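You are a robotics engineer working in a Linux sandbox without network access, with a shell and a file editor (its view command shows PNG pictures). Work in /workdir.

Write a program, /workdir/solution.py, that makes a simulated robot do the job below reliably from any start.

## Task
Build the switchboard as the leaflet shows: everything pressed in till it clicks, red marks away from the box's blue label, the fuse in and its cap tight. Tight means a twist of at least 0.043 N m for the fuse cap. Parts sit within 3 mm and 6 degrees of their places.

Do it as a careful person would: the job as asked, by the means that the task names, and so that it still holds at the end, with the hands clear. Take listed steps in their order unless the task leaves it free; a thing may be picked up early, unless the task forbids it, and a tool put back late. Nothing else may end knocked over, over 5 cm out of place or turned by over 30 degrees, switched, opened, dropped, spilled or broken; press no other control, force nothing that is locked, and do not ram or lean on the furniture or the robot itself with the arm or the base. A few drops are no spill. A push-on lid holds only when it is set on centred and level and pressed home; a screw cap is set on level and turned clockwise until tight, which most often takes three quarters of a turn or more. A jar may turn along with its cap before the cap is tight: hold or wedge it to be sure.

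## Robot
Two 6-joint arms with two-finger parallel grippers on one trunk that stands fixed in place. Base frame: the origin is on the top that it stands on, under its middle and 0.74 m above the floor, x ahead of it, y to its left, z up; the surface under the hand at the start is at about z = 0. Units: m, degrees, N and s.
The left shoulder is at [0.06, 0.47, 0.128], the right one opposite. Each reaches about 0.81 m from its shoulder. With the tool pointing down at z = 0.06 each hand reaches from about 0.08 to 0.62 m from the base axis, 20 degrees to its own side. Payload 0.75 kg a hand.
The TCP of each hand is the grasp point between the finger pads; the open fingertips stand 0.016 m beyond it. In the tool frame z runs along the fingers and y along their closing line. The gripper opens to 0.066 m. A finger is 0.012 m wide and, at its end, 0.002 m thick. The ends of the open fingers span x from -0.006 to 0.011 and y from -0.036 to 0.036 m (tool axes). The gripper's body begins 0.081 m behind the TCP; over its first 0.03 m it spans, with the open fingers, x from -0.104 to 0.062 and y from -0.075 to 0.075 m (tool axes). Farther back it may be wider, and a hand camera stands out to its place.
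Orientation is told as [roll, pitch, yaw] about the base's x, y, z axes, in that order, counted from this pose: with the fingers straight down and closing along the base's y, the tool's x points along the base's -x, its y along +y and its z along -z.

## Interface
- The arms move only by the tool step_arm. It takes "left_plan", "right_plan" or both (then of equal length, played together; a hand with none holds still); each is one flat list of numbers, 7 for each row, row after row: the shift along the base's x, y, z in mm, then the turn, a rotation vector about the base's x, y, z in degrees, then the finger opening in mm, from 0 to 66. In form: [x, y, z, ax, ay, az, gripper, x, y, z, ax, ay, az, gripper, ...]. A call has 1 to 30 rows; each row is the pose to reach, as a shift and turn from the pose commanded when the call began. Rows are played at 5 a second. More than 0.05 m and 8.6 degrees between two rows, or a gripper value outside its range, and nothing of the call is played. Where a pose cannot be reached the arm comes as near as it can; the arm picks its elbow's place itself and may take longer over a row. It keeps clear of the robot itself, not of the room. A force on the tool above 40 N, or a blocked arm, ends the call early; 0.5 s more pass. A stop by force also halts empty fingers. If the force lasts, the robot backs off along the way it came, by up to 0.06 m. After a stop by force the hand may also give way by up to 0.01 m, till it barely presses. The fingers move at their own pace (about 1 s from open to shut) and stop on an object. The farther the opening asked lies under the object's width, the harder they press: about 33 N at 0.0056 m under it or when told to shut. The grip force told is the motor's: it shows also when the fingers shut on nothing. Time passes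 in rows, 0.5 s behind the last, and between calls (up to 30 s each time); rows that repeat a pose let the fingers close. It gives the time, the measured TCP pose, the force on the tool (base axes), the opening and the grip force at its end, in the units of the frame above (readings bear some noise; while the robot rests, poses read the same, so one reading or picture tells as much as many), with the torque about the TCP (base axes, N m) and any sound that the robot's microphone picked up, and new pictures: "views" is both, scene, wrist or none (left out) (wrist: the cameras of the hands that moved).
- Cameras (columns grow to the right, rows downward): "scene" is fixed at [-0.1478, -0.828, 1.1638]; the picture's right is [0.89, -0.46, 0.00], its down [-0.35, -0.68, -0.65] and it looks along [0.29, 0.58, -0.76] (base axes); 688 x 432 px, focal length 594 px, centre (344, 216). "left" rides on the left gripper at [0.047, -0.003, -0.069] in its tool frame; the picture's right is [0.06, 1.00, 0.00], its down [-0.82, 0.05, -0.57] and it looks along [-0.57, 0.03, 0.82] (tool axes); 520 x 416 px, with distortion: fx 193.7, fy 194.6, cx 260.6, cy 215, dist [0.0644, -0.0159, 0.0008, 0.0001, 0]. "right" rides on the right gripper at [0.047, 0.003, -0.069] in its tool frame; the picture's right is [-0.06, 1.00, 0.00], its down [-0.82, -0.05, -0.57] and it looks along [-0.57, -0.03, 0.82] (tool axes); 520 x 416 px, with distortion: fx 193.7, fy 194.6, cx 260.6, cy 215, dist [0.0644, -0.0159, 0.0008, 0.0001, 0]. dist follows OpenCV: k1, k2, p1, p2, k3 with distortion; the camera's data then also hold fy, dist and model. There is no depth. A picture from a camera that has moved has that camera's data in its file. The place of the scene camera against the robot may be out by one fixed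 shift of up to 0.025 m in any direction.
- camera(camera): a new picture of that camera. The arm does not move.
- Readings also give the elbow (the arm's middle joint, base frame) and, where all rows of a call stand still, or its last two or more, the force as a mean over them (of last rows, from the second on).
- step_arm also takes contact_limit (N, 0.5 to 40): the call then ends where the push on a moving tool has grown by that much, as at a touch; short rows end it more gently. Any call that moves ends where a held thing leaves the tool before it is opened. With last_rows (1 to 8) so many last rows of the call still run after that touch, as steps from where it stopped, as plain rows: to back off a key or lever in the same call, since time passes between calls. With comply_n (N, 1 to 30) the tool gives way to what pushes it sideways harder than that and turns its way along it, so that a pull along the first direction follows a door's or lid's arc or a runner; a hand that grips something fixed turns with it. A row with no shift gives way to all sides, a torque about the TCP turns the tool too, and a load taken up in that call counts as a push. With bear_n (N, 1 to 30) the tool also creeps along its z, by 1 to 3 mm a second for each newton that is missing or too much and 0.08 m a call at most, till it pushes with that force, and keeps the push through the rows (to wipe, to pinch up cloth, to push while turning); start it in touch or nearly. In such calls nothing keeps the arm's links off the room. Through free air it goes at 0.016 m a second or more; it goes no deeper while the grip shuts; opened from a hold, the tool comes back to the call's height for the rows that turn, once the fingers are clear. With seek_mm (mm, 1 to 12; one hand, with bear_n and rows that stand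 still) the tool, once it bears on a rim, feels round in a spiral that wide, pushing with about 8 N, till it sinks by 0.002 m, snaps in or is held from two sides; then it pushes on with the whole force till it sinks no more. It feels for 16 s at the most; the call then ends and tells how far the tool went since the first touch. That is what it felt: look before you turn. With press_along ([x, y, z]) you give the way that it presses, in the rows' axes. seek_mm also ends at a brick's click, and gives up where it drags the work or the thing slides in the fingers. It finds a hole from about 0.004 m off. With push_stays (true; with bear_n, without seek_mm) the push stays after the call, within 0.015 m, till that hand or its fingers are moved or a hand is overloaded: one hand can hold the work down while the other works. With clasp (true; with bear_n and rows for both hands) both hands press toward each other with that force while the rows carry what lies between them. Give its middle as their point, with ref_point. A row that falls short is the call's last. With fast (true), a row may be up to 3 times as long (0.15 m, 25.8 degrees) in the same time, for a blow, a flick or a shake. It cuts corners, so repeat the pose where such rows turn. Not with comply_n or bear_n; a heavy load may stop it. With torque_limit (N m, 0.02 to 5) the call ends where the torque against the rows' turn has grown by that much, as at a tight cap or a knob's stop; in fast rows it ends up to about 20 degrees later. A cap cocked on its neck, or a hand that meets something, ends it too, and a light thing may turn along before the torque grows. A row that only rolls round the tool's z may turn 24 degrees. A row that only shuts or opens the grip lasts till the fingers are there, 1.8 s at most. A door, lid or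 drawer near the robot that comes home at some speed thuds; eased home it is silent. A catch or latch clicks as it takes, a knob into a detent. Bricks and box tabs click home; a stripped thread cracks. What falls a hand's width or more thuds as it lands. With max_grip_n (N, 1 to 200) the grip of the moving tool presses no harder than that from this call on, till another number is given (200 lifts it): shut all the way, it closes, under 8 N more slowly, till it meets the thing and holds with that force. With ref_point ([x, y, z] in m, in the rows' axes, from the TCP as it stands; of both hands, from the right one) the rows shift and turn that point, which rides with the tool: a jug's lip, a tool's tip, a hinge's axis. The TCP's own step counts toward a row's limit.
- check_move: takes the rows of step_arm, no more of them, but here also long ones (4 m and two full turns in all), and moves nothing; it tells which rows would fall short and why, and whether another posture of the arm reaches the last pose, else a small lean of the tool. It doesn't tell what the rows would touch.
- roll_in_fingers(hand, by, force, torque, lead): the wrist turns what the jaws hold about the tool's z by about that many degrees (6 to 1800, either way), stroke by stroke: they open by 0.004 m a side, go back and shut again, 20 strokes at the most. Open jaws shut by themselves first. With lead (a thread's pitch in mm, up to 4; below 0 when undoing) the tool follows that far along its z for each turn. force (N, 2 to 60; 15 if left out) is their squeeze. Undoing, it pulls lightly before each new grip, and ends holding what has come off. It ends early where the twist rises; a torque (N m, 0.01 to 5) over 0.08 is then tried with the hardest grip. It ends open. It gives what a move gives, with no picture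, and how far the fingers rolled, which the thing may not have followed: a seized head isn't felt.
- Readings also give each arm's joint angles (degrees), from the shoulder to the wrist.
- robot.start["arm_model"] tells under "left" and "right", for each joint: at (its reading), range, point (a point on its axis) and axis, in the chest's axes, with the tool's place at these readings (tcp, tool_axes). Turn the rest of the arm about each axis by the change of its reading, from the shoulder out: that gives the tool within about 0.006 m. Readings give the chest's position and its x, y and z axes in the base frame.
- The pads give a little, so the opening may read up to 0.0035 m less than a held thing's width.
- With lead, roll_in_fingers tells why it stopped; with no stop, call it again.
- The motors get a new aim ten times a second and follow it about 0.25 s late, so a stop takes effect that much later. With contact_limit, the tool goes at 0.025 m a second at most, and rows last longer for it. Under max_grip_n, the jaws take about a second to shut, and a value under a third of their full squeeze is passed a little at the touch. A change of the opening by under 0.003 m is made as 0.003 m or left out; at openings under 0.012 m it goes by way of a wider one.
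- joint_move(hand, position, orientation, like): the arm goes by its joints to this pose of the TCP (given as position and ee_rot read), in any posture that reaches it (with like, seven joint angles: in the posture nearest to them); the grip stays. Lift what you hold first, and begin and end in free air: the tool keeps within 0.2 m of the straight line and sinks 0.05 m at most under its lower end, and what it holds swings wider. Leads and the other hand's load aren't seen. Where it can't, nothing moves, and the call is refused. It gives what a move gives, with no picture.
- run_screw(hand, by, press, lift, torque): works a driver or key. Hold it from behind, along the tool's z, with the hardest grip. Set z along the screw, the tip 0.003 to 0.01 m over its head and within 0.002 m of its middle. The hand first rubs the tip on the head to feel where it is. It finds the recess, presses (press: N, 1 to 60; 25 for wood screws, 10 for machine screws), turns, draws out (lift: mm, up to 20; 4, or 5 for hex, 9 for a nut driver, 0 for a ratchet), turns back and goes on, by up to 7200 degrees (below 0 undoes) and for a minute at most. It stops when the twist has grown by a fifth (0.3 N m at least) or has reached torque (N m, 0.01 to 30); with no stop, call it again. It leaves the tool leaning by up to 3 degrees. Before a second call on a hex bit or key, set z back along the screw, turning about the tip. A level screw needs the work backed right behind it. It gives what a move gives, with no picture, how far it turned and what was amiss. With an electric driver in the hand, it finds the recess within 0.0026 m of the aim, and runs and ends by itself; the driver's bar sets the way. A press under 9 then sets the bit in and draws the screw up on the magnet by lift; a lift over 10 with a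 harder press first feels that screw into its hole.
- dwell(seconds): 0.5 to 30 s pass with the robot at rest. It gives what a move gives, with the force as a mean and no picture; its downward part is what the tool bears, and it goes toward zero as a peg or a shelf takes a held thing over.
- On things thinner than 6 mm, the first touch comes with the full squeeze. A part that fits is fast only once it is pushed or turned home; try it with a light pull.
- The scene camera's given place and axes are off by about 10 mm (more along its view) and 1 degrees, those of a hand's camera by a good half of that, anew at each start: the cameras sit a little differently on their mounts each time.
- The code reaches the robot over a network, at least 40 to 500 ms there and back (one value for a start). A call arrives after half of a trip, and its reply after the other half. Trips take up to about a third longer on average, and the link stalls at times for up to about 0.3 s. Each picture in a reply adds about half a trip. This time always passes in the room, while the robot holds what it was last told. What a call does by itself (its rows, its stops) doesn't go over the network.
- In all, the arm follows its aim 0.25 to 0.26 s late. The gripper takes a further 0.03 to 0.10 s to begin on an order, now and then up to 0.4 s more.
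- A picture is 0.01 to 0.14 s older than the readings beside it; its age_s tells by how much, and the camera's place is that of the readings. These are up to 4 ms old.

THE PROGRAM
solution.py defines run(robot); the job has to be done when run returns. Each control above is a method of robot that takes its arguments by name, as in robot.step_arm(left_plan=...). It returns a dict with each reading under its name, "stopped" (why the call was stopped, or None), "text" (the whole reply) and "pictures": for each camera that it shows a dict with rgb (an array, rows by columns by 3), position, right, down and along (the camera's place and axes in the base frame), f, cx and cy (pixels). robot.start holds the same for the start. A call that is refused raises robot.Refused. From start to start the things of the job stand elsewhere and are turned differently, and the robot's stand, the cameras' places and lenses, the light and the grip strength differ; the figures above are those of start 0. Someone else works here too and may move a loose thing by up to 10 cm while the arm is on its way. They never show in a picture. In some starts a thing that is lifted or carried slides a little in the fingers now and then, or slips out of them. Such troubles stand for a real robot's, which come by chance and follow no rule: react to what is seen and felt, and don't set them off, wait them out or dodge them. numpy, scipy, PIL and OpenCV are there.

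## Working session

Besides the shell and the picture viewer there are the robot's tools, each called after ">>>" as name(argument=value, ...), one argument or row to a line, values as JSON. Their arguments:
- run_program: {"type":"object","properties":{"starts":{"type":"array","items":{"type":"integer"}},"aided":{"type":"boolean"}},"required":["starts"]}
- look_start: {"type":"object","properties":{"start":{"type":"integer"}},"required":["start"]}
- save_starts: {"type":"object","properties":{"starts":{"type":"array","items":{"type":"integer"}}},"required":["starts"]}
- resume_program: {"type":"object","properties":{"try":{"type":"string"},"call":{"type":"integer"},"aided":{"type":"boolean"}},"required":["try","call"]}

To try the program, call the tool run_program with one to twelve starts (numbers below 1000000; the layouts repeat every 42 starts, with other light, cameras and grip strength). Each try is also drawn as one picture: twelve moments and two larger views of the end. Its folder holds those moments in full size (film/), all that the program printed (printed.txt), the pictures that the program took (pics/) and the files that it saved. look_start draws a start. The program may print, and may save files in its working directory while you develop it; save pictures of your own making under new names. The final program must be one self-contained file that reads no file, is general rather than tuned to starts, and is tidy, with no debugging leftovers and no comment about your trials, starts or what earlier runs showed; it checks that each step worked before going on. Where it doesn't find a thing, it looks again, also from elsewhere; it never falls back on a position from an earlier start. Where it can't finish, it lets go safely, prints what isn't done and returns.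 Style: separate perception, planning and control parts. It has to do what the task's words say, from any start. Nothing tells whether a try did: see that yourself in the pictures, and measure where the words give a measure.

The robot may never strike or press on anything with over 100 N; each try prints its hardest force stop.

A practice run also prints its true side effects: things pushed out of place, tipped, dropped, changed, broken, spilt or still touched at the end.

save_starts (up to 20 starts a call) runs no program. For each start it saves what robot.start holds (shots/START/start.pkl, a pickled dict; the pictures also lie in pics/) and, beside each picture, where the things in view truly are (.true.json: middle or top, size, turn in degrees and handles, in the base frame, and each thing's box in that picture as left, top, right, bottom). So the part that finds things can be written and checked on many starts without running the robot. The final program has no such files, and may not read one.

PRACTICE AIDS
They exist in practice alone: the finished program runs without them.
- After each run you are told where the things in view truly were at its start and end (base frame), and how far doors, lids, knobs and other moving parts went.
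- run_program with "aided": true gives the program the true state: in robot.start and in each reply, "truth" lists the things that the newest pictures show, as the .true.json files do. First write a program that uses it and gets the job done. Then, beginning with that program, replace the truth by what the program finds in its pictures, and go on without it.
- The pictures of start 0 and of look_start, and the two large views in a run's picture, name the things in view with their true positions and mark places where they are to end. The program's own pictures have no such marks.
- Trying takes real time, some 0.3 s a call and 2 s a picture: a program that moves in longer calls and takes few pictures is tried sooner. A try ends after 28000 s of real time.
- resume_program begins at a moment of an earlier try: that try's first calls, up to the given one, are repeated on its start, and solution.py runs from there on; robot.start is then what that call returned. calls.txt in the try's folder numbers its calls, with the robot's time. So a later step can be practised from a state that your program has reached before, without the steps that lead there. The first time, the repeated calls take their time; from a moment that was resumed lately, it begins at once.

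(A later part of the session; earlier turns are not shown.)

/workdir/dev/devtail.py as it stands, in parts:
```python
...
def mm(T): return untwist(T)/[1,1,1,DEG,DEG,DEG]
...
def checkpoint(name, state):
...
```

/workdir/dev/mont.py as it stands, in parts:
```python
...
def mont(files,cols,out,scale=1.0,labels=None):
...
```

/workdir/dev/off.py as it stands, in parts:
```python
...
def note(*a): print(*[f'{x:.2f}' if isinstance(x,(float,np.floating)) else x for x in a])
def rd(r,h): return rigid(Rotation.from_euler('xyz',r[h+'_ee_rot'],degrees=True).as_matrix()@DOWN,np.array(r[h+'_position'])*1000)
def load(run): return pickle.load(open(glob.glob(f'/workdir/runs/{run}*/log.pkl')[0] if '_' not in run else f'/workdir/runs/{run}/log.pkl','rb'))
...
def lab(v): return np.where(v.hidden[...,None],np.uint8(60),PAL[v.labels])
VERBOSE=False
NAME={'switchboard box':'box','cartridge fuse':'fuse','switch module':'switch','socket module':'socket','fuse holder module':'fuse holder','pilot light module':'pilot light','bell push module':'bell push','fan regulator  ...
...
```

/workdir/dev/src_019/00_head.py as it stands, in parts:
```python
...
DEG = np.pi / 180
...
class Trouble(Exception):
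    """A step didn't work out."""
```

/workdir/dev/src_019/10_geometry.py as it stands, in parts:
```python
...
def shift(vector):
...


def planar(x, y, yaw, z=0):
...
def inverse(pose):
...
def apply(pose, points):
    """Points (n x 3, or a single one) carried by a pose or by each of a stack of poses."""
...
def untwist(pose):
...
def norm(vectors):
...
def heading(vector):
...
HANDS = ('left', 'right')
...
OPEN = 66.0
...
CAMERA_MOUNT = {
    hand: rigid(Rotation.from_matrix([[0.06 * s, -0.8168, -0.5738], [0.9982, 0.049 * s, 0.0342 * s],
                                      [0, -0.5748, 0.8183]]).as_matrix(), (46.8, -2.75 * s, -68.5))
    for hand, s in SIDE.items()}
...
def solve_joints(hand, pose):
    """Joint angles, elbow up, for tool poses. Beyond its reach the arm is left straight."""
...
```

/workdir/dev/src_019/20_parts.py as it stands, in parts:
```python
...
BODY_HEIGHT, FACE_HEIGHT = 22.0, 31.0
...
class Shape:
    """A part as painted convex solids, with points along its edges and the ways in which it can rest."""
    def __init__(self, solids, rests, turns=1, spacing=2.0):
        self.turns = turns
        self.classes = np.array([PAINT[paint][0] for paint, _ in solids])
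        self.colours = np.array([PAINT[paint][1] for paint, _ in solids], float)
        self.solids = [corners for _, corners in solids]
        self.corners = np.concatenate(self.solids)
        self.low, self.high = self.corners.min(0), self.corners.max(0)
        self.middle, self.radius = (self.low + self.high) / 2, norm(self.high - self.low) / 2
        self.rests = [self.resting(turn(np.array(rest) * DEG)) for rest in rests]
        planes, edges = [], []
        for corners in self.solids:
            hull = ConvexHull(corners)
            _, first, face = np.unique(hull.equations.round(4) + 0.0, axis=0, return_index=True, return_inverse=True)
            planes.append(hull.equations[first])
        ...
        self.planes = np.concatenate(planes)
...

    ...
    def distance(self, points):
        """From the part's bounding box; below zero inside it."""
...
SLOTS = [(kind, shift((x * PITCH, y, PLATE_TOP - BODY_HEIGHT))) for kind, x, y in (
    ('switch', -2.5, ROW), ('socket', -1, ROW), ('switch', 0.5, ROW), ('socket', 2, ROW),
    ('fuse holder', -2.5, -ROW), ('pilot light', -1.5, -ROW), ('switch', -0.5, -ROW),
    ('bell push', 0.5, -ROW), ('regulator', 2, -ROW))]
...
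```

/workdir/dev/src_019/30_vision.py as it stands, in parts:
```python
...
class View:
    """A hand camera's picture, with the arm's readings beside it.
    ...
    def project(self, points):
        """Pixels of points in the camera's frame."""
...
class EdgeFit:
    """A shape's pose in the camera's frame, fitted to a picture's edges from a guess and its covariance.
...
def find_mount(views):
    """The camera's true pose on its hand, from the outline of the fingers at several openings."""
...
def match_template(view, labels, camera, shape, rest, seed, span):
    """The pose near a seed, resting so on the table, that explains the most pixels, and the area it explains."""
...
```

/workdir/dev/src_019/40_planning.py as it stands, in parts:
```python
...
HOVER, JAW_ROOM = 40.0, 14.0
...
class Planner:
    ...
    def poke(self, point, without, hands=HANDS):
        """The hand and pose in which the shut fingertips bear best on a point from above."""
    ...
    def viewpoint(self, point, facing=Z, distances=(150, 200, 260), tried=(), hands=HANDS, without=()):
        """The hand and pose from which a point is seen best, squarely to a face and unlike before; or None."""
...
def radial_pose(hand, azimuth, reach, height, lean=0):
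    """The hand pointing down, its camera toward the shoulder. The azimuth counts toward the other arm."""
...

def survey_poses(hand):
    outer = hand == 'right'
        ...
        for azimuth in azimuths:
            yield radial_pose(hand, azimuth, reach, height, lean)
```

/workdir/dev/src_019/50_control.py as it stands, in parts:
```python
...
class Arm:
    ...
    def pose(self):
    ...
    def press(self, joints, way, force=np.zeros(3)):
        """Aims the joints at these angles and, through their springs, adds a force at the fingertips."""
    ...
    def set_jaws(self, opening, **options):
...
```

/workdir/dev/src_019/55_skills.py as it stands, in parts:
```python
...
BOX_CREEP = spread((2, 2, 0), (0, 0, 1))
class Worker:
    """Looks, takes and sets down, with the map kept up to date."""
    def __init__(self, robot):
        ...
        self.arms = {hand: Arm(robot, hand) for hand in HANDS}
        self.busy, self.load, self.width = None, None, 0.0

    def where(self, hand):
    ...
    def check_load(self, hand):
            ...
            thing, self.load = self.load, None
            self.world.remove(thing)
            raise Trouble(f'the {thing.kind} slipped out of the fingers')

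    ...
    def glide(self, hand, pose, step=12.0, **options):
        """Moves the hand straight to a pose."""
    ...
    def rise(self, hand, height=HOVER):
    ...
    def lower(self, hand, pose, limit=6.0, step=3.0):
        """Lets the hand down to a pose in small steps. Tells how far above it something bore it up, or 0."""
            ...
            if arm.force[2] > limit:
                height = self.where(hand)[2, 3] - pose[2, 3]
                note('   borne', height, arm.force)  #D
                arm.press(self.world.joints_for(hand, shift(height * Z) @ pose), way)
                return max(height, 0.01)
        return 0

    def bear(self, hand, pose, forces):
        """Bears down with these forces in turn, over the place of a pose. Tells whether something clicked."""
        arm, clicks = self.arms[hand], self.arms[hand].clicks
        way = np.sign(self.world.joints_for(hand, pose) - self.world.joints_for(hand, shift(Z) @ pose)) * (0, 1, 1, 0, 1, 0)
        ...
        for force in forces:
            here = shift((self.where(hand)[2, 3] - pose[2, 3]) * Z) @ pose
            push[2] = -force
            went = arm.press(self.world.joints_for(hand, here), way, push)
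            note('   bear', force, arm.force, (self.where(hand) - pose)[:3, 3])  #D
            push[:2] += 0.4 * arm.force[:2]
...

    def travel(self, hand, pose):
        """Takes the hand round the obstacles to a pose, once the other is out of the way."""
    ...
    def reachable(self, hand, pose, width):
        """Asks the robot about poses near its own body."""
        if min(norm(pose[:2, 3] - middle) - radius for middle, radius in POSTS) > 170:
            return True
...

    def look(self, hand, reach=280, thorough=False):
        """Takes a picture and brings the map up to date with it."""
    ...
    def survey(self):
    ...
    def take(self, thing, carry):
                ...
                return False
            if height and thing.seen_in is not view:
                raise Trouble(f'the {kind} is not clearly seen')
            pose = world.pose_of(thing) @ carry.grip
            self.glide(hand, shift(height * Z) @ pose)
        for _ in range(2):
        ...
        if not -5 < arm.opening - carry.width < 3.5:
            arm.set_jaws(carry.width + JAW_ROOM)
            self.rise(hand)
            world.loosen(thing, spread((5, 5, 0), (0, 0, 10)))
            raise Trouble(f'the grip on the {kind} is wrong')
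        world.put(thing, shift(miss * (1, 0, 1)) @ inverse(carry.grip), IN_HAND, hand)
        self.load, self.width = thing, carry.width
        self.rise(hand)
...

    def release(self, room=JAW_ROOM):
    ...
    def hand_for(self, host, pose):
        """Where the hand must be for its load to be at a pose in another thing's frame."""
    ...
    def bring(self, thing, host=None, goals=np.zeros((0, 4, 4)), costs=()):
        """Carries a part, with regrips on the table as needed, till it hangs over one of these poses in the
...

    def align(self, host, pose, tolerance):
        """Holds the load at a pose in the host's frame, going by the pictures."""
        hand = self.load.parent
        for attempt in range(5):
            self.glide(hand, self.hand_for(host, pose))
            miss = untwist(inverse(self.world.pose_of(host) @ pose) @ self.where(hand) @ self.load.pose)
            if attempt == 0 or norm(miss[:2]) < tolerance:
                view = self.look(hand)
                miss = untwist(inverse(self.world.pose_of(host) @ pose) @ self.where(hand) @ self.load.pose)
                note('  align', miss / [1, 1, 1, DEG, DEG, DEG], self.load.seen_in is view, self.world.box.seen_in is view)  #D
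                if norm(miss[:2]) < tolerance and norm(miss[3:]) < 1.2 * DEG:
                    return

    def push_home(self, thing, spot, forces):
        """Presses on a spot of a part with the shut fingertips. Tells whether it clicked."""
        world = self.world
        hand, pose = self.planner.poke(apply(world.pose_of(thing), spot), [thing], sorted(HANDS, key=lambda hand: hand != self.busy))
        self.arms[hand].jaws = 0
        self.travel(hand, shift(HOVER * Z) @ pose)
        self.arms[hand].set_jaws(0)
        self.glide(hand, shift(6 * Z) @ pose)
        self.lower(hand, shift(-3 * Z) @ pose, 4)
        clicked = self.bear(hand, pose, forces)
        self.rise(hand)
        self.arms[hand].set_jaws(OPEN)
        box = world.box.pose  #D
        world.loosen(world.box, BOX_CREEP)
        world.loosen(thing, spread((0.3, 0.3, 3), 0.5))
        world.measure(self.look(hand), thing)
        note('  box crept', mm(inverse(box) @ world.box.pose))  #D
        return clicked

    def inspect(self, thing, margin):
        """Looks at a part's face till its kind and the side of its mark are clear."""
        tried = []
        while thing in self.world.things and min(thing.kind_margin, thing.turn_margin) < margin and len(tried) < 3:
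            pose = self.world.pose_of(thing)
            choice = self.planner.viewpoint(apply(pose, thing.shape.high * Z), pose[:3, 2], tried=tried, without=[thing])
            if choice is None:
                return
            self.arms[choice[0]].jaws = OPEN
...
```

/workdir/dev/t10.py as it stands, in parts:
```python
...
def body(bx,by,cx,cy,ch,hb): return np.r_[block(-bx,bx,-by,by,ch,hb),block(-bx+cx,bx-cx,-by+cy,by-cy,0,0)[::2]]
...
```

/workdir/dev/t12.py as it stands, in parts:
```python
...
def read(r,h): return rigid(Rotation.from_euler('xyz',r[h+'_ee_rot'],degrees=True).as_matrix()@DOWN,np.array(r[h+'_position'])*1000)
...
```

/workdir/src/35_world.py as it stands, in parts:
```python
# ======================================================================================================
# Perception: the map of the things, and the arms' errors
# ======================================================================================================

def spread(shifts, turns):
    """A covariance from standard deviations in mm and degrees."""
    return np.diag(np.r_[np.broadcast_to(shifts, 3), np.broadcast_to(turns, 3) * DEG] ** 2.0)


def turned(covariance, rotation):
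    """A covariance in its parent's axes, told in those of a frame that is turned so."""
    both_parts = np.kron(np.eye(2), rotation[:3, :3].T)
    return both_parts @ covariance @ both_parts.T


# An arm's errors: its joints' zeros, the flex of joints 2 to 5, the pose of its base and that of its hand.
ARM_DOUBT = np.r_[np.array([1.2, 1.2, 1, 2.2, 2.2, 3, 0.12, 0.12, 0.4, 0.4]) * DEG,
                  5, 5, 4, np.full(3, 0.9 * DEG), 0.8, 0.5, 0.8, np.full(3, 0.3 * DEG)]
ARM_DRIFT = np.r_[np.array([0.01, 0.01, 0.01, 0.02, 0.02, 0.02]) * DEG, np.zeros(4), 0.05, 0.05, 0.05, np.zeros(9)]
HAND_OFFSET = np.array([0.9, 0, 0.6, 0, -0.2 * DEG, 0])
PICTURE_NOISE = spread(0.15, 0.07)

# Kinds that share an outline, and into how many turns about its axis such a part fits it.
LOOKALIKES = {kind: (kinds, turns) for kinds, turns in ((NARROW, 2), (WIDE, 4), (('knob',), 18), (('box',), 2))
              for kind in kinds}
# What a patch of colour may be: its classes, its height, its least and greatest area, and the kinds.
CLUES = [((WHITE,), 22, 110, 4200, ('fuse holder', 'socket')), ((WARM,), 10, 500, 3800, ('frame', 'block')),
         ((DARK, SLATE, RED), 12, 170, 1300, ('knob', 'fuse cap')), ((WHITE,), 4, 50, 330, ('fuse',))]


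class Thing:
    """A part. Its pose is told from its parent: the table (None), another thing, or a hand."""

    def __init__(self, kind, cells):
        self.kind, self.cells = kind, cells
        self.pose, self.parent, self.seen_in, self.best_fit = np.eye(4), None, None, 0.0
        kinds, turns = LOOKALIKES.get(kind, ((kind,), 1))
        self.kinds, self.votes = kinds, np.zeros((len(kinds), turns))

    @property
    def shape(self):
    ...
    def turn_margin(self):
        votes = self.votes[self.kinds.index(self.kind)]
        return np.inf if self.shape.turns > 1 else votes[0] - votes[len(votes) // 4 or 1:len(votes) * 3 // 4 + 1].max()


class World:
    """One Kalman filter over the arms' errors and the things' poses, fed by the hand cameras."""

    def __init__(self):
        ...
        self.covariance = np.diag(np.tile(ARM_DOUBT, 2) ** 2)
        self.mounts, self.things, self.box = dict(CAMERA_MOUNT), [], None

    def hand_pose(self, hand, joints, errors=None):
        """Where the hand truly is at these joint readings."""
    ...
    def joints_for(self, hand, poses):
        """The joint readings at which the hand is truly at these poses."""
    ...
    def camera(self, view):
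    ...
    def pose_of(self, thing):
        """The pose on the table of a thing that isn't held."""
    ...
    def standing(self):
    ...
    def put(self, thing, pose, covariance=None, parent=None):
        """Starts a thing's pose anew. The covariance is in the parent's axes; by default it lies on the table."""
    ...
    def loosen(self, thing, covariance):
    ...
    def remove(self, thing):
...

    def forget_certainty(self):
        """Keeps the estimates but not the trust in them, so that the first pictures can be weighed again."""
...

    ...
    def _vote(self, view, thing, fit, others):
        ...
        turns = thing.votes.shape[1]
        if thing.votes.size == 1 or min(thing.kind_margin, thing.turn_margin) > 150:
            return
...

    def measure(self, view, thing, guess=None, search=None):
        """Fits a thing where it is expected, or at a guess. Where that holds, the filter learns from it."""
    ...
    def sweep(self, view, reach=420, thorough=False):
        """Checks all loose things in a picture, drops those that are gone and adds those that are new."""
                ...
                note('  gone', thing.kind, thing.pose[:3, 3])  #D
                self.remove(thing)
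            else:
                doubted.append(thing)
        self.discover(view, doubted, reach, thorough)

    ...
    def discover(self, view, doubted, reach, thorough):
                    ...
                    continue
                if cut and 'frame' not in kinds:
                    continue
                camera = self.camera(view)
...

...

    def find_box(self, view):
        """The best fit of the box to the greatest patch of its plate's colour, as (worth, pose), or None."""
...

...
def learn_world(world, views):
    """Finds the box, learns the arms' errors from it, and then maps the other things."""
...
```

```bash
cd /workdir/dev; cat > t13.py <<'E'
exec(open('/workdir/dev/off.py').read())
VERBOSE=len(sys.argv)==2
_n=note
if not VERBOSE: note=lambda *a:0
LAY=pickle.load(open('/workdir/dev/layouts.pkl','rb'))
for run in sys.argv[1:]:
    L=load(run); V=[]; casts={h:[] for h in HANDS}
    for n,k,r in L[1:]:
        for h in r.get('pictures') or {}:
            if h!='scene' and len(V)<32:
                p=dict(r['pictures'][h]); p['rgb']=cv2.imdecode(p['rgb'],1); v=View(p,h,solve_joints(h,rd(r,h)),r[h+'_opening']*1000,casts[h]); casts[h]=(casts[h]+[v.cast])[:18]; V.append(v)
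    w=World(); t0=time.time()
    for h in HANDS: w.mounts[h]=find_mount([v for v in V[:6] if v.hand==h])[0]
    S=V[6:]; ok=learn_world(w,S); t1=time.time()
    for k,v in enumerate(S): note('view',k); w.sweep(v)
    print(run,ok,'t',round(t1-t0,1),round(time.time()-t1,1),'n',len(w.things)); o=[]
    T=[(NAME[t['name']],np.array(t['centre'])*1000,t) for t in LAY[int(run.split('start')[1])%42] if t['name'] in NAME]
    for t in w.things:
        c=apply(t.pose,t.shape.middle); k,cc,tt=min(T,key=lambda u:norm(u[1]-c)+5*(u[0]=='fuse'))
        dy=(heading(t.pose[:,1])/DEG-90-tt['yaw']+180/t.shape.turns)%(360/t.shape.turns)-180/t.shape.turns
        o.append(f"{t.kind[:6]}{'' if k==t.kind else '!='+k} {norm((c-cc)[:2]):.0f}mm {dy:.0f}d q{t.best_fit:.2f} k{min(t.kind_margin,999):.0f}")
    print('   ','; '.join(o))
E
(python t13.py 019_start5 019_start3 013_start10 013_start12 > o1.txt 2>&1 &  python t13.py 013_start18 013_start23 013_start40 014_start8 > o2.txt 2>&1; wait); cat o1.txt o2.txt
```

```text
019_start5 True t 15.2 6.9 n 15
    box 5mm 0d q1.00 k999; socket 4mm 0d q1.00 k184; block!=fuse 4mm 0d q0.99 k999; socket 4mm -0d q1.00 k268; regula 4mm -0d q0.97 k505; pilot  4mm 0d q0.94 k236; knob 5mm 3d q0.99 k999; frame 4mm -0d q1.00 k999; fuse c 4mm 14d q1.00 k999; switch 4mm 1d q0.97 k66; switch 4mm -0d q0.94 k39; fuse h 5mm 0d q0.98 k0; switch 4mm -0d q0.98 k409; bell p 5mm -0d q0.74 k579; frame 5mm -0d q0.99 k999
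019_start3 True t 13.6 8.1 n 15
    box 1mm 0d q1.00 k999; socket 1mm 0d q1.00 k255; regula 1mm 0d q1.00 k235; socket 1mm -0d q1.00 k277; frame 1mm -0d q1.00 k999; block 1mm -0d q1.00 k999; knob 1mm -1d q1.00 k999; fuse c 2mm 7d q1.00 k999; fuse h!=bell push 2mm -0d q0.98 k0; switch 1mm 0d q1.00 k37; fuse h 2mm -0d q0.96 k199; pilot  1mm -0d q0.99 k91; switch 1mm -0d q0.96 k287; frame 2mm 0d q1.00 k999; fuse h!=switch 2mm -0d q0.84 k0
013_start10 True t 10.4 7.9 n 15
    box 3mm 0d q0.97 k999; switch 2mm -0d q0.97 k9; fuse h!=switch 2mm -0d q0.89 k0; switch 1mm 0d q0.98 k269; fuse h!=bell push 3mm -0d q0.87 k0; socket 3mm -0d q1.00 k328; knob 2mm -3d q0.99 k999; fuse h 3mm -1d q0.97 k173; pilot  2mm -0d q0.87 k422; frame 2mm -0d q0.96 k999; fuse c 2mm 10d q0.99 k999; frame 5mm -0d q0.97 k999; block 3mm 0d q0.97 k999; regula 5mm -1d q0.97 k294; socket 3mm 0d q1.00 k222
013_start12 True t 9.0 5.8 n 14
    box 11mm 0d q0.96 k999; fuse h 9mm 0d q0.79 k0; switch 9mm 0d q0.97 k86; bell p 10mm 0d q0.99 k298; switch 10mm 0d q0.94 k328; frame 10mm 0d q1.00 k999; fuse h!=switch 9mm -0d q0.80 k0; pilot  12mm 0d q0.99 k649; knob 11mm 0d q0.94 k999; socket 11mm -0d q1.00 k260; regula 13mm 0d q0.98 k392; socket 12mm 0d q0.77 k346; block 13mm 0d q1.00 k999; frame 12mm 0d q0.95 k999
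013_start18 True t 8.8 6.8 n 14
    box 3mm 0d q1.00 k999; fuse h!=switch 4mm 0d q0.79 k0; knob 2mm -1d q1.00 k999; bell p 3mm -0d q0.87 k927; pilot  3mm 1d q0.97 k682; switch 3mm 1d q0.99 k236; fuse h 2mm 0d q0.99 k206; switch 3mm 0d q0.97 k429; frame 3mm 1d q1.00 k999; fuse c 3mm 8d q0.98 k999; block 0mm -0d q0.96 k999; regula 1mm 1d q0.96 k553; socket 1mm 0d q1.00 k330; frame 1mm 0d q0.80 k999
013_start23 True t 9.4 6.8 n 15
    box 6mm -1d q1.00 k999; switch 6mm 0d q1.00 k296; fuse h!=switch 6mm -2d q0.88 k0; fuse h!=pilot light 7mm 0d q0.91 k0; bell p 5mm -0d q0.98 k999; fuse h 6mm -1d q0.99 k300; switch 7mm -0d q0.96 k126; socket 6mm 0d q1.00 k507; frame 6mm 0d q1.00 k999; regula 6mm 1d q0.87 k280; socket 7mm 0d q1.00 k173; block 6mm -0d q0.99 k999; knob 7mm -4d q0.97 k999; fuse c 7mm 4d q1.00 k999; frame 6mm -0d q0.96 k999
013_start40 True t 9.5 6.3 n 14
    box 2mm 1d q0.99 k999; pilot  2mm 0d q0.99 k711; fuse h!=switch 3mm -0d q0.74 k0; switch 2mm -0d q0.92 k21; socket 2mm -0d q1.00 k378; fuse h 2mm -0d q0.98 k0; fuse c 2mm -8d q0.98 k999; bell p 2mm 0d q0.80 k489; frame 3mm 0d q0.89 k999; knob 2mm -8d q0.98 k999; socket 2mm 0d q0.98 k299; regula 2mm -0d q0.95 k348; block!=fuse 2mm -0d q1.00 k999; frame 3mm 0d q0.98 k999
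Traceback (most recent call last):
  File "/workdir/dev/t13.py", line 13, in <module>
    for h in HANDS: w.mounts[h]=find_mount([v for v in V[:6] if v.hand==h])[0]
                                ~~~~~~~~~~^^^^^^^^^^^^^^^^^^^^^^^^^^^^^^^^^
  File "<string>", line 525, in find_mount
IndexError: list index out of range
```

```bash
cd /workdir/dev; cat > t20.py <<'E'
exec(open('/workdir/dev/t13.py').read().replace("VERBOSE=len(sys.argv)==2","VERBOSE=False"))
for k,c,t in T:
    if k!='fuse' and min(norm((apply(u.pose,u.shape.middle)-c)[:2]) for u in w.things)>20:
        print('MISSING',k,c,t['yaw'],t['tilt']); ims=[]
        for i,v in enumerate(S):
            p=apply(inverse(w.camera(v)),c); px=v.project(p)
            if p[2]>0 and norm(p)<430 and 0<px[0]<520 and 0<px[1]<416:
                x,y=px.astype(int); a=np.pad(bgr(v),((40,40),(40,40),(0,0)))[y:y+80,x:x+80]; b=np.pad(lab(v),((40,40),(40,40),(0,0)))[y:y+80,x:x+80]
                ims.append(np.vstack([a,b])); print(i,int(norm(p)),end='; ')
        cv2.imwrite(f'miss_{run}.png',cv2.resize(np.hstack(ims),None,fx=2,fy=2,interpolation=cv2.INTER_NEAREST))
E
(python t20.py 013_start12 | tail -2 &  python t20.py 013_start18 | tail -2; wait; python t20.py 013_start40 | tail -2); python -c "
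from mont import mont
mont(['miss_013_start12.png','miss_013_start18.png','miss_013_start40.png'],1,'m1.png')"
```

```text
MISSING socket [ 183. -404.   16.] -99.0 0
9 299;     box 11mm 0d q0.96 k999; fuse h 9mm 0d q0.79 k0; switch 9mm 0d q0.97 k86; bell p 10mm 0d q0.99 k298; switch 10mm 0d q0.94 k328; frame 10mm 0d q1.00 k999; fuse h!=switch 9mm -0d q0.80 k0; pilot  12mm 0d q0.99 k649; knob 11mm 0d q0.94 k999; socket 11mm -0d q1.00 k260; regula 13mm 0d q0.98 k392; socket 12mm 0d q0.77 k346; block 13mm 0d q1.00 k999; frame 12mm 0d q0.95 k999
MISSING fuse cap [ 101. -348.    9.] -153.0 0
MISSING switch [ 69. 346.  11.] 90.0 85
1 294; Traceback (most recent call last):
  File "/workdir/dev/t20.py", line 10, in <module>
    cv2.imwrite(f'miss_{run}.png',cv2.resize(np.hstack(ims),None,fx=2,fy=2,interpolation=cv2.INTER_NEAREST))
                                             ~~~~~~~~~^^^^^
    return _nx.concatenate(arrs, 1, dtype=dtype, casting=casting)
           ~~~~~~~~~~~~~~~^^^^^^^^^^^^^^^^^^^^^^^^^^^^^^^^^^^^^^^
ValueError: need at least one array to concatenate
[ WARN:0@0.008] global loadsave.cpp:275 findDecoder imread_('miss_013_start12.png'): can't open/read file: check file path/integrity
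Traceback (most recent call last):
  File "<string>", line 3, in <module>
    mont(['miss_013_start12.png','miss_013_start18.png','miss_013_start40.png'],1,'m1.png')
    ~~~~^^^^^^^^^^^^^^^^^^^^^^^^^^^^^^^^^^^^^^^^^^^^^^^^^^^^^^^^^^^^^^^^^^^^^^^^^^^^^^^^^^^
  File "/workdir/dev/mont.py", line 4, in mont
    ims=[cv2.resize(i,None,fx=scale,fy=scale,interpolation=cv2.INTER_AREA if scale<1 else cv2.INTER_CUBIC) for i in ims]
         ~~~~~~~~~~^^^^^^^^^^^^^^^^^^^^^^^^^^^^^^^^^^^^^^^^^^^^^^^^^^^^^^^^^^^^^^^^^^^^^^^^^^^^^^^^^^^^^^^
cv2.error: OpenCV(4.12.0) /io/opencv/modules/imgproc/src/resize.cpp:4208: error: (-215:Assertion failed) !ssize.empty() in function 'resize'
```

View /workdir/dev/m1.png

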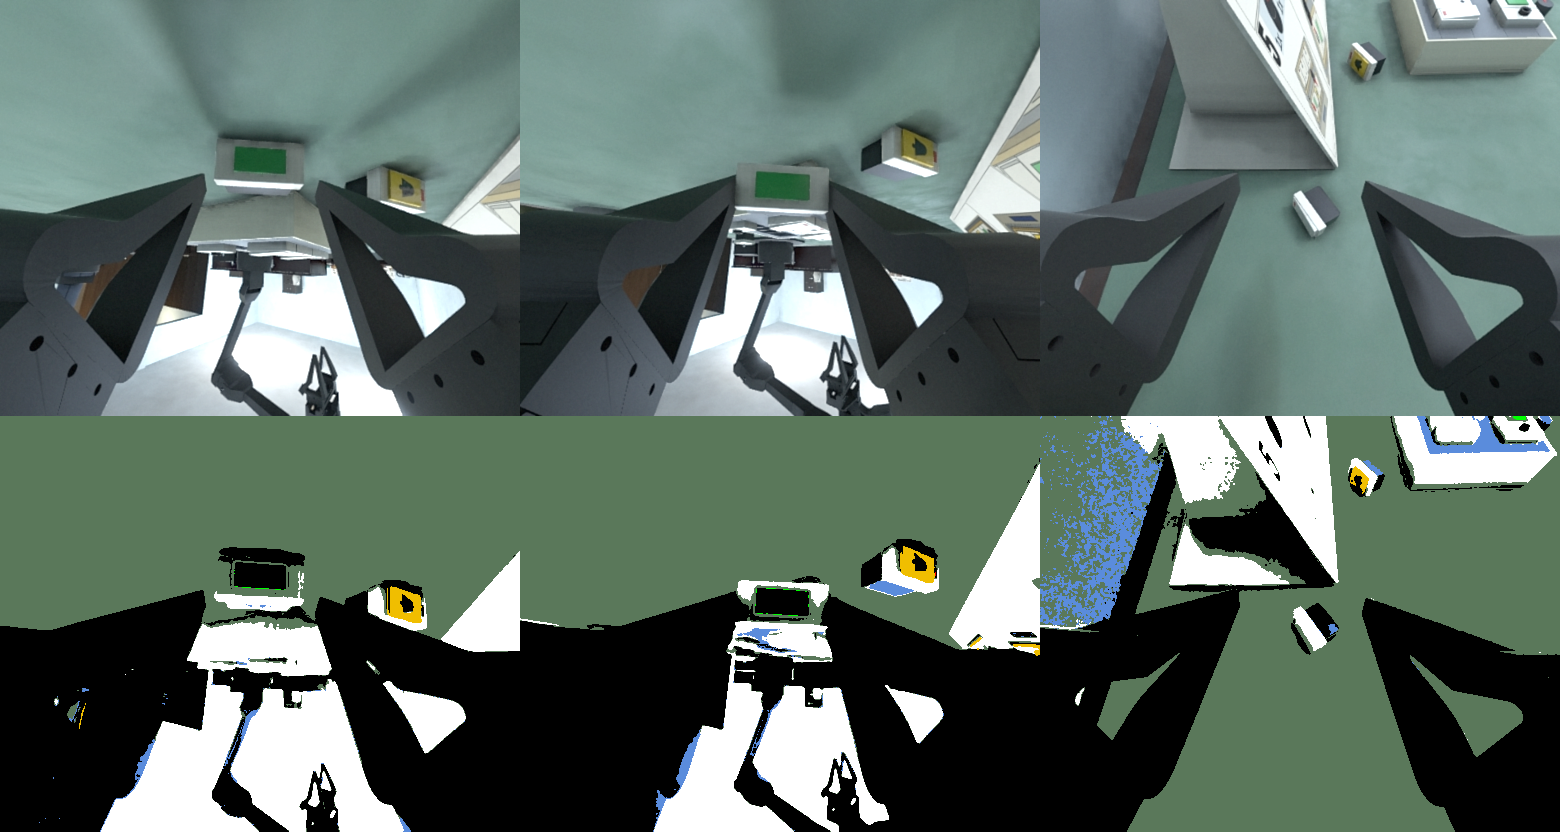

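```bash
cd /workdir; python - <<'E'
def sub(f,a,b,n=1):
    t=open(f).read(); assert t.count(a)>=1,(f,a); open(f,'w').write(t.replace(a,b) if n==0 else t.replace(a,b,n))
W='src/35_world.py'
sub('src/20_parts.py',"""        self.turns = turns
""","""        self.turns, self.paints = turns, [paint for paint, _ in solids]
""")
sub(W,"""        self.mounts, self.things, self.box = dict(CAMERA_MOUNT), [], None
""","""        self.mounts, self.things, self.box = dict(CAMERA_MOUNT), [], None
        self.last_loss, self.riddles = None, []
""")
sub(W,"""    def forget_certainty(self):""","""    def lose(self, thing, place):
        self.remove(thing)
        self.last_loss = place * (1, 1, 0)

    def forget_certainty(self):""")
sub(W,"""                self.remove(thing)
            else:
                doubted""","""                self.lose(thing, thing.pose[:3, 3])
            else:
                doubted""")
sub(W,"""                if cut and 'frame' not in kinds:
""","""                self.riddles.append(seed)
                if cut and 'frame' not in kinds:
""")
sub(W,"""    def find_box(self, view):""","""    def open_riddles(self):
        \"\"\"The places where patches were seen that no known thing explains, those seen most often first.\"\"\"
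        seeds, places = np.reshape(self.riddles, (-1, 3)), []
        for thing in self.standing():
            seeds = seeds[thing.shape.distance(apply(inverse(self.pose_of(thing)), seeds)) > 12]
        while len(seeds):
            near = norm(seeds[:, None] - seeds) < 20
            group = near[near.sum(1).argmax()]
            places.append(seeds[group].mean(0))
            seeds = seeds[norm(seeds - places[-1]) > 45]
        return places

    def refind_box(self, view):
        \"\"\"Looks for the box, with all that is in it, round where it was.\"\"\"
        parts = [thing for thing in self.things if self.box in (thing, thing.parent)]
        camera, before = self.camera(view), self.box.pose
        shape = Shape([(paint, apply(inverse(before) @ self.pose_of(part), corners)) for part in parts
                       for paint, corners in zip(part.shape.paints[:20], part.shape.solids)], [], spacing=3.0)
        labels = np.where(view.hidden, -1, view.labels)
        pose = match_template(view, labels, camera, shape, np.eye(4), before[:3, 3], 110)[1]
        pose = pose @ planar(0, 0, np.pi * (pose[:3, 0] @ before[:3, 0] < 0))
        fit = EdgeFit(view, shape, inverse(camera) @ pose, spread((5, 5, 3), (1, 1, 3)), [], camera[2, :3])
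        note('  refind', fit.score, mm(inverse(before) @ pose))  #D
        if fit.score < 0.55:
            return False
        self.put(self.box, pose, spread((15, 15, 0.05), (0.03, 0.03, 8)))
        for thing in self.things:
            if thing.parent is None and thing is not self.box and self.box.shape.distance(apply(inverse(pose), thing.pose[:3, 3])) < 5:
                self.remove(thing)
        return self.measure(view, self.box, fit.pose, spread(1, 0.5))

    def find_box(self, view):""")
sub(W,"part.shape.paints[:20]","part.shape.paints")

S='src/55_skills.py'
sub(S,"""        self.busy, self.load, self.width = None, None, 0.0
""","""        self.busy, self.load, self.width, self.failed_grips = None, None, 0.0, []
""")
sub(S,"""            self.world.remove(thing)
            raise Trouble(f'the {thing.kind} slipped""","""            self.world.lose(thing, self.where(hand)[:3, 3])
            raise Trouble(f'the {thing.kind} slipped""")
sub(S,"""    def bear(self, hand, pose, forces):
        \"\"\"Bears down with these forces in turn, over the place of a pose. Tells whether something clicked.\"\"\"
""","""    def bear(self, hand, pose, forces, floor=-np.inf):
        \"\"\"Bears down with these forces in turn, over the place of a pose and no lower than a floor above it.

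        Tells whether something clicked.
        \"\"\"
""")
sub(S,"""            here = shift((self.where(hand)[2, 3] - pose[2, 3]) * Z) @ pose
            push[2] = -force
            went = arm.press(self.world.joints_for(hand, here), way, push)
""","""            height = self.where(hand)[2, 3] - pose[2, 3]
            if height < floor:
                break
            push[2] = -force
            went = arm.press(self.world.joints_for(hand, shift(height * Z) @ pose), way, push)
""")
sub(S,"""        \"\"\"Asks the robot about poses near its own body.\"\"\"
""","""        \"\"\"Rules out grips that have failed, and asks the robot about poses near its own body.\"\"\"
        for other, failed in self.failed_grips:
            if other == hand and norm(pose[:3, 3] - failed[:3, 3]) < 15 and norm(untwist(inverse(failed) @ pose)[3:]) < 12 * DEG:
                return False
""")
sub(S,"""            if height and thing.seen_in is not view:
                raise""","""            if height and thing.seen_in is not view:
                self.failed_grips.append((hand, planned @ carry.grip))
                thing.best_fit = 0
                raise""")
sub(S,"""            arm.set_jaws(carry.width + JAW_ROOM)
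            self.rise(hand)
            world.loosen(thing, spread((5, 5, 0), (0, 0, 10)))
""","""            arm.set_jaws(carry.width + JAW_ROOM)
            self.rise(hand)
            self.failed_grips.append((hand, pose))
            world.loosen(thing, spread((5, 5, 0), (0, 0, 10)))
            self.look(hand)
""")
t=open(S).read(); i=t.index("    def align(self")
open(S,'w').write(t[:i]+'''    def align(self, host, pose, tolerance):
        """Holds the load at a pose in the host's frame, going by the pictures."""
        hand, world = self.load.parent, self.world
        for attempt in range(6):
            self.glide(hand, self.hand_for(host, pose))
            if attempt and norm((self.where(hand) - self.hand_for(host, pose))[:2, 3]) > tolerance:
                continue
            view = self.look(hand)
            miss = untwist(inverse(world.pose_of(host) @ pose) @ self.where(hand) @ self.load.pose)
            note('  align', miss / [1, 1, 1, DEG, DEG, DEG], self.load.seen_in is view, world.box.seen_in is view)  #D
            if world.box.seen_in is not view:
                self.rise(hand)
                self.find_box()
                raise Trouble('the box had moved')
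            if norm(miss[:2]) < tolerance and norm(miss[3:]) < 1.2 * DEG:
                return

    def insert(self, host, goal, entry, forces):
        """Lets the load down into its place, whose mouth it meets so far above the goal, and tells how far above
        the goal it has come to rest."""
        hand = self.load.parent
        for _ in range(3):
            self.align(host, shift((entry + 5) * Z) @ goal, 1.0)
            pose = self.hand_for(host, goal)
            if self.lower(hand, pose) > 1:
                self.bear(hand, pose, forces, 1)
            height = self.where(hand)[2, 3] - pose[2, 3]
            self.world.loosen(self.world.box, BOX_CREEP)
            if height < entry - 6:
                return height
            self.glide(hand, shift((entry + 10) * Z) @ pose)
            self.look(hand)
        raise Trouble(f'the {self.load.kind} did not go into its place')

    def push_home(self, thing, spot, travel, forces):
        """Presses with the shut fingertips on a spot of a part that has so far to go. Tells whether it clicked."""
        world, clicks = self.world, self.clicks()
        hand, pose = self.planner.poke(apply(world.pose_of(thing), spot), [thing], sorted(HANDS, key=lambda hand: hand != self.busy))
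        self.arms[hand].jaws = 0
        if hand != self.busy or norm((self.where(hand) - pose)[:, 2]) > 0.1 or norm((self.where(hand) - pose)[:, 0]) > 0.1:
            self.travel(hand, shift(HOVER * Z) @ pose)
        self.arms[hand].set_jaws(0)
        self.glide(hand, shift(5 * Z) @ pose)
        self.lower(hand, shift(-(travel + 3) * Z) @ pose, 4)
        if self.clicks() == clicks:
            self.bear(hand, pose, forces)
        self.arms[hand].jaws = OPEN
        self.rise(hand)
        world.loosen(world.box, BOX_CREEP)
        return self.clicks() > clicks

    def clicks(self):
        return sum(arm.clicks for arm in self.arms.values())

    def look_at(self, point, tried, facing=Z, distances=(150, 200, 260), without=(), thorough=False):
        """Looks at a point from a place unlike those tried before; gives the picture, or None."""
        hands = HANDS if self.load is None else [self.load.parent]
        choice = self.planner.viewpoint(point, facing, distances, tried, hands, without)
        if choice is None:
            return None
        if self.load is None:
            self.arms[choice[0]].jaws = OPEN
        self.travel(*choice)
        view = self.look(choice[0], 400, thorough)
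        tried.append(self.world.camera(view)[:3, 3])
        return view

    def inspect(self, thing, margin):
        """Looks at a part's face till its kind and the side of its mark are clear."""
        tried = []
        while thing in self.world.things and min(thing.kind_margin, thing.turn_margin) < margin and len(tried) < 3:
            pose = self.world.pose_of(thing)
            if not self.look_at(apply(pose, thing.shape.high * Z), tried, pose[:3, 2], without=[thing]):
                return
            note('  inspect', thing.kind, thing.kind_margin, thing.turn_margin)  #D

    def find_box(self):
        tried, box = [], self.world.box
        for _ in range(4):
            view = self.look_at(apply(box.pose, 60 * Z), tried, distances=(260, 300))
            if view and (box.seen_in is view or self.world.refind_box(view)):
                return
        raise Trouble('the box is lost')

    def search(self, found):
        """Looks where something was lost, at what is unexplained, and all over the table, till found() holds."""
        world, tried = self.world, []
        note('  SEARCH', world.last_loss, np.round(world.open_riddles()[:8]).tolist())  #D
        for _ in range(3 * (world.last_loss is not None)):
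            self.look_at(world.last_loss, tried, distances=(240, 290), thorough=True)
            if found():
                return True
        for azimuth in (8, -8):
            for place in world.open_riddles()[:8]:
                if self.planner.relief.distance(place + 70 * Z) > 8 and self.look_at(place, [], thorough=True) and found():
                    return True
            for thing in world.standing():
                if thing.parent is None and thing.best_fit < 0.85:
                    world.remove(thing)
            for hand in HANDS:
                self.arms[hand].jaws = OPEN
                for pose in survey_poses(hand, azimuth):
                    self.travel(hand, pose)
                    self.look(hand, 400, True)
                    if found():
                        return True
        return False

    def recover(self, let_go):
        """Gets the hand clear after a trouble; on request its load is stood on the table."""
        if self.where(self.busy)[2, 3] < 90:
            self.rise(self.busy, 110 - self.where(self.busy)[2, 3])
        if let_go and self.load is not None:
            self.bring(self.load)
''')
P='src/40_planning.py'
sub(P,"def survey_poses(hand):","def survey_poses(hand, aside=0):")
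sub(P,"yield radial_pose(hand, azimuth, reach","yield radial_pose(hand, azimuth + aside, reach")
open('src/60_job.py','w').write('''# ======================================================================================================
# The job
# ======================================================================================================

SURE = 60
PRESS_FORCES = (10, 15, 20, 24, 28, 32, 35, 35)
PRESS_SPOTS = {'switch': (0, 0, 33.5), 'fuse holder': (0, 0, 35.2), 'pilot light': (0, 0, 32), 'bell push': (0, 0, 33.3),
               'regulator': (0, -9, FACE_HEIGHT), 'socket': (0, 0, FACE_HEIGHT)}


class Job:
    """The leaflet's steps, each tried again where it goes wrong."""

    def __init__(self, robot):
        self.worker = Worker(robot)
        self.world, self.planner = self.worker.world, self.worker.planner
        self.fitted = {}

    def candidates(self, kind):
        """The loose parts that seem to be of this kind, or else those that may be."""
        parts = [thing for thing in self.world.things if kind in thing.kinds and thing not in self.fitted.values()]
        right = [part for part in parts if part.kind == kind and part.kind_margin > SURE / 3]
        return right or [part for part in parts if part.kind_margin < SURE]

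    def choose(self, kind):
        """A loose part that is surely of this kind."""
        worker = self.worker
        for _ in range(20):
            if not self.candidates(kind) and not worker.search(lambda: self.candidates(kind)):
                break
            part = min(self.candidates(kind), key=lambda part: (part is not worker.load, -part.certainty))
            if part.certainty < SURE and part is not worker.load:
                worker.inspect(part, SURE)
            if part.kind == kind and part.certainty > SURE / 2 and part in self.world.things:
                return part
            if part in self.world.things and part.certainty < SURE / 2:
                worker.bring(part)
        raise Trouble(f'no {kind} was found')

    def settle(self, part, pose, doubt):
        """Finds how high a part sits in the box, which is thought to be at a pose. Tells whether it was seen."""
        worker, world = self.worker, self.world
        world.put(part, pose, spread((0.3, 0.3, doubt), 0.5), world.box)
        return world.measure(worker.look(worker.busy), part)

    def fit_module(self, number):
        kind, seat = SLOTS[number]
        worker, world = self.worker, self.world
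        if number not in self.fitted:
            part = self.choose(kind)
            spins = planar(0, 0, np.arange(part.shape.turns) * np.pi)
            goals = np.array([shift(height * Z) @ seat @ spin for height in (5, 9, 13) for spin in spins])
            goal = worker.bring(part, world.box, goals, np.repeat([0, 0.7, 2], len(spins)))
            stop = goal[2, 3] - seat[2, 3]
            height = stop + worker.insert(world.box, goal, BODY_HEIGHT - stop, (10, 14, 17, 20, 20, 22))
            note('  let go at', height)  #D
            worker.release(8)
            self.fitted[number] = part
            worker.rise(worker.busy, 25)
            if not self.settle(part, shift((height - stop) * Z) @ goal, 4):
                self.settle(part, shift((1 - stop) * Z) @ goal, 1.5)
            note('  rest', mm(inverse(seat) @ part.pose))  #D
        part = self.fitted[number]
        height = part.pose[2, 3] - seat[2, 3]
        seat = seat @ planar(0, 0, np.pi * (part.pose[0, 0] < 0))
        if not worker.push_home(part, PRESS_SPOTS[kind], height, PRESS_FORCES):
            self.settle(part, part.pose, 4)
            raise Trouble(f'the {kind} did not click')
        seen = self.settle(part, seat, 1.5)
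        note('  SEATED', kind, seen, mm(inverse(seat) @ part.pose))  #D
        world.put(part, seat, spread(0.2, 0.3), world.box)

    def persist(self, step, *arguments):
        for attempt in range(7):
            try:
                if attempt:
                    self.worker.recover(attempt % 2 == 0)
                return step(*arguments)
            except Trouble as trouble:
                note('TROUBLE', trouble)  #D
        raise Trouble('gave up')


def run(robot):
    job = Job(robot)
    job.worker.survey()
    checkpoint('survey', job)  #D
    for number in range(len(SLOTS)):
        job.persist(job.fit_module, number)
        checkpoint(f'm{number}', job)  #D
''')
sub(W,"""        return np.inf if self.shape.turns > 1 else votes[0] - votes[len(votes) // 4 or 1:len(votes) * 3 // 4 + 1].max()
""","""        return np.inf if self.shape.turns > 1 else votes[0] - votes[len(votes) // 4 or 1:len(votes) * 3 // 4 + 1].max()

    @property
    def certainty(self):
        return min(self.kind_margin, self.turn_margin)
""")
sub(W,"min(thing.kind_margin, thing.turn_margin) > 150","thing.certainty > 150")
sub(S,"min(thing.kind_margin, thing.turn_margin) < margin","thing.certainty < margin")
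E
python dev/build.py
```

```text
2026 lines
```

>>> run_program(
  starts=[3,5,23],
)

```text
start 3: the program ran to its end; ended at 1703 s after 790 calls; force stops 0; side effects: none; picture: runs/020_start3/film.png
truly, at the start (base frame, m): switchboard box middle [0.35, -0.095, 0.02], turned -90.0 degrees; cartridge fuse middle [0.413, -0.342, 0.021], turned -109.0 degrees; switch module middle [0.563, 0.198, 0.011], turned -147.0 degrees; socket module middle [0.218, -0.518, 0.016], turned -134.0 degrees; switch module middle [0.403, 0.178, 0.011], turned 56.0 degrees; socket module middle [0.273, -0.4, 0.016], turned 172.0 degrees; fuse holder module middle [0.294, 0.107, 0.011], turned 68.0 degrees; pilot light module middle [0.43, 0.047, 0.01], turned -126.0 degrees; switch module middle [0.196, 0.129, 0.011], turned 169.0 degrees; bell push module middle [0.486, -0.025, 0.01], turned -149.0 degrees; fan regulator module middle [0.069, -0.297, 0.021], turned 3.0 degrees; regulator knob middle [0.202, -0.139, 0.008], turned -175.0 degrees; fuse cap middle [0.536, -0.409, 0.009], turned 8.0 degrees; cover frame middle [0.173, 0.296, 0.004], turned -55.0 degrees; cover frame middle [0.29, -0.247, 0.004], turned 15.0 degrees; fuse block middle [0.413, -0.342, 0.008], turned -109.0 degrees
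truly, at the end (base frame, m): switchboard box middle [0.357, -0.095, 0.02], turned -87.0 degrees; cartridge fuse middle [0.413, -0.342, 0.021], turned -109.0 degrees; switch module middle [0.317, -0.085, 0.036], turned -87.0 degrees; socket module middle [0.398, -0.138, 0.034], turned -87.0 degrees; socket module middle [0.395, -0.07, 0.034], turned -87.0 degrees; fuse holder module middle [0.315, -0.04, 0.036], turned 93.0 degrees; pilot light module middle [0.316, -0.063, 0.034], turned 93.0 degrees; switch module middle [0.396, -0.104, 0.035], turned -88.0 degrees; bell push module middle [0.319, -0.108, 0.035], turned -87.0 degrees; fan regulator module middle [0.32, -0.141, 0.039], turned -88.0 degrees; regulator knob middle [0.202, -0.139, 0.008], turned -175.0 degrees; fuse cap middle [0.536, -0.409, 0.009], turned 8.0 degrees; cover frame middle [0.173, 0.296, 0.004], turned -55.0 degrees; cover frame middle [0.29, -0.247, 0.004], turned 15.0 degrees; fuse block middle [0.413, -0.342, 0.008], turned -109.0 degrees; long lamp stem middle [0.26, 0.5, 0.04], turned -90.0 degrees

start 5: the program ran to its end; ended at 1193 s after 573 calls; force stops 0; side effects: none; picture: runs/020_start5/film.png
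truly, at the start (base frame, m): switchboard box middle [0.353, 0.07, 0.02], turned 175.0 degrees; cartridge fuse middle [0.347, -0.294, 0.021], turned -79.0 degrees; switch module middle [0.291, 0.268, 0.011], turned 0.0 degrees; socket module middle [0.056, -0.309, 0.016], turned 53.0 degrees; switch module middle [0.065, 0.314, 0.011], turned 156.0 degrees; socket module middle [0.159, -0.228, 0.016], turned -155.0 degrees; fuse holder module middle [0.311, 0.393, 0.011], turned -130.0 degrees; pilot light module middle [0.117, 0.041, 0.01], turned 153.0 degrees; switch module middle [0.175, 0.126, 0.011], turned -63.0 degrees; bell push module middle [0.374, 0.405, 0.01], turned 5.0 degrees; fan regulator module middle [0.253, -0.184, 0.021], turned -44.0 degrees; regulator knob middle [0.215, -0.009, 0.008], turned -176.0 degrees; fuse cap middle [0.232, -0.057, 0.009], turned 136.0 degrees; cover frame middle [0.435, 0.261, 0.004], turned 66.0 degrees; cover frame middle [0.408, -0.158, 0.004], turned -143.0 degrees; switchboard leaflet middle [0.619, 0.055, 0.133], turned -90.0 degrees
truly, at the end (base frame, m): switchboard box middle [0.354, 0.07, 0.02], turned 175.0 degrees; cartridge fuse middle [0.347, -0.294, 0.021], turned -79.0 degrees; switch module middle [0.407, 0.026, 0.036], turned 175.0 degrees; socket module middle [0.306, 0.035, 0.034], turned 175.0 degrees; switch module middle [0.369, 0.108, 0.036], turned 175.0 degrees; socket module middle [0.374, 0.029, 0.034], turned 175.0 degrees; fuse holder module middle [0.414, 0.104, 0.036], turned -5.0 degrees; pilot light module middle [0.391, 0.106, 0.035], turned -5.0 degrees; switch module middle [0.34, 0.032, 0.036], turned 175.0 degrees; bell push module middle [0.346, 0.11, 0.035], turned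 175.0 degrees; fan regulator module middle [0.313, 0.112, 0.039], turned 175.0 degrees; regulator knob middle [0.215, -0.009, 0.008], turned -176.0 degrees; fuse cap middle [0.232, -0.057, 0.009], turned 136.0 degrees; cover frame middle [0.435, 0.261, 0.004], turned 66.0 degrees; cover frame middle [0.408, -0.158, 0.004], turned -143.0 degrees; switchboard leaflet middle [0.619, 0.055, 0.133], turned -90.0 degrees

start 23: the program ran to its end; ended at 1119 s after 589 calls; force stops 0; side effects: none; picture: runs/020_start23/film.png
truly, at the start (base frame, m): switchboard box middle [0.448, -0.008, 0.02], turned 179.0 degrees; cartridge fuse middle [0.406, -0.292, 0.021], turned -57.0 degrees; switch module middle [0.168, -0.052, 0.011], turned 40.0 degrees; socket module middle [0.245, -0.372, 0.016], turned -112.0 degrees; switch module middle [0.256, 0.163, 0.011], turned -32.0 degrees; socket module middle [0.303, -0.023, 0.016], turned 130.0 degrees; fuse holder module middle [0.258, 0.054, 0.011], turned 90.0 degrees; pilot light module middle [0.349, 0.372, 0.01], turned -103.0 degrees; switch module middle [0.262, 0.271, 0.011], turned -177.0 degrees; bell push module middle [0.465, 0.135, 0.01], turned -50.0 degrees; fan regulator module middle [0.329, -0.498, 0.021], turned -68.0 degrees; regulator knob middle [0.228, -0.197, 0.008], turned 58.0 degrees; fuse cap middle [0.431, -0.166, 0.009], turned -124.0 degrees; cover frame middle [0.357, 0.257, 0.004], turned 82.0 degrees; cover frame middle [0.549, -0.358, 0.004], turned 46.0 degrees; fuse block middle [0.406, -0.292, 0.008], turned -57.0 degrees
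truly, at the end (base frame, m): switchboard box middle [0.465, 0.018, 0.02], turned 175.0 degrees; cartridge fuse middle [0.406, -0.292, 0.021], turned -57.0 degrees; switch module middle [0.451, -0.02, 0.035], turned 176.0 degrees; socket module middle [0.417, -0.017, 0.034], turned 175.0 degrees; switch module middle [0.518, -0.026, 0.035], turned 175.0 degrees; socket module middle [0.484, -0.023, 0.034], turned 175.0 degrees; fuse holder module middle [0.525, 0.053, 0.036], turned 175.0 degrees; pilot light module middle [0.502, 0.054, 0.036], turned 175.0 degrees; switch module middle [0.422, -0.014, 0.06], turned -13.0 degrees; bell push module middle [0.465, 0.135, 0.01], turned -50.0 degrees; fan regulator module middle [0.329, -0.498, 0.021], turned -68.0 degrees; regulator knob middle [0.228, -0.197, 0.008], turned 58.0 degrees; fuse cap middle [0.431, -0.166, 0.009], turned -124.0 degrees; cover frame middle [0.357, 0.257, 0.004], turned 82.0 degrees; cover frame middle [0.549, -0.358, 0.004], turned 46.0 degrees; switchboard leaflet middle [0.662, -0.043, 0.133], turned -90.0 degrees
Traceback (most recent call last):
  File "solution.py", line 2022, in run
    try: _run(Tap(robot))
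         ~~~~^^^^^^^^^^^^
  File "solution.py", line 1973, in run
    job.persist(job.fit_module, number)
    ~~~~~~~~~~~^^^^^^^^^^^^^^^^^^^^^^^^
  File "solution.py", line 1965, in persist
    raise Trouble('gave up')
solmod.Trouble: gave up
```

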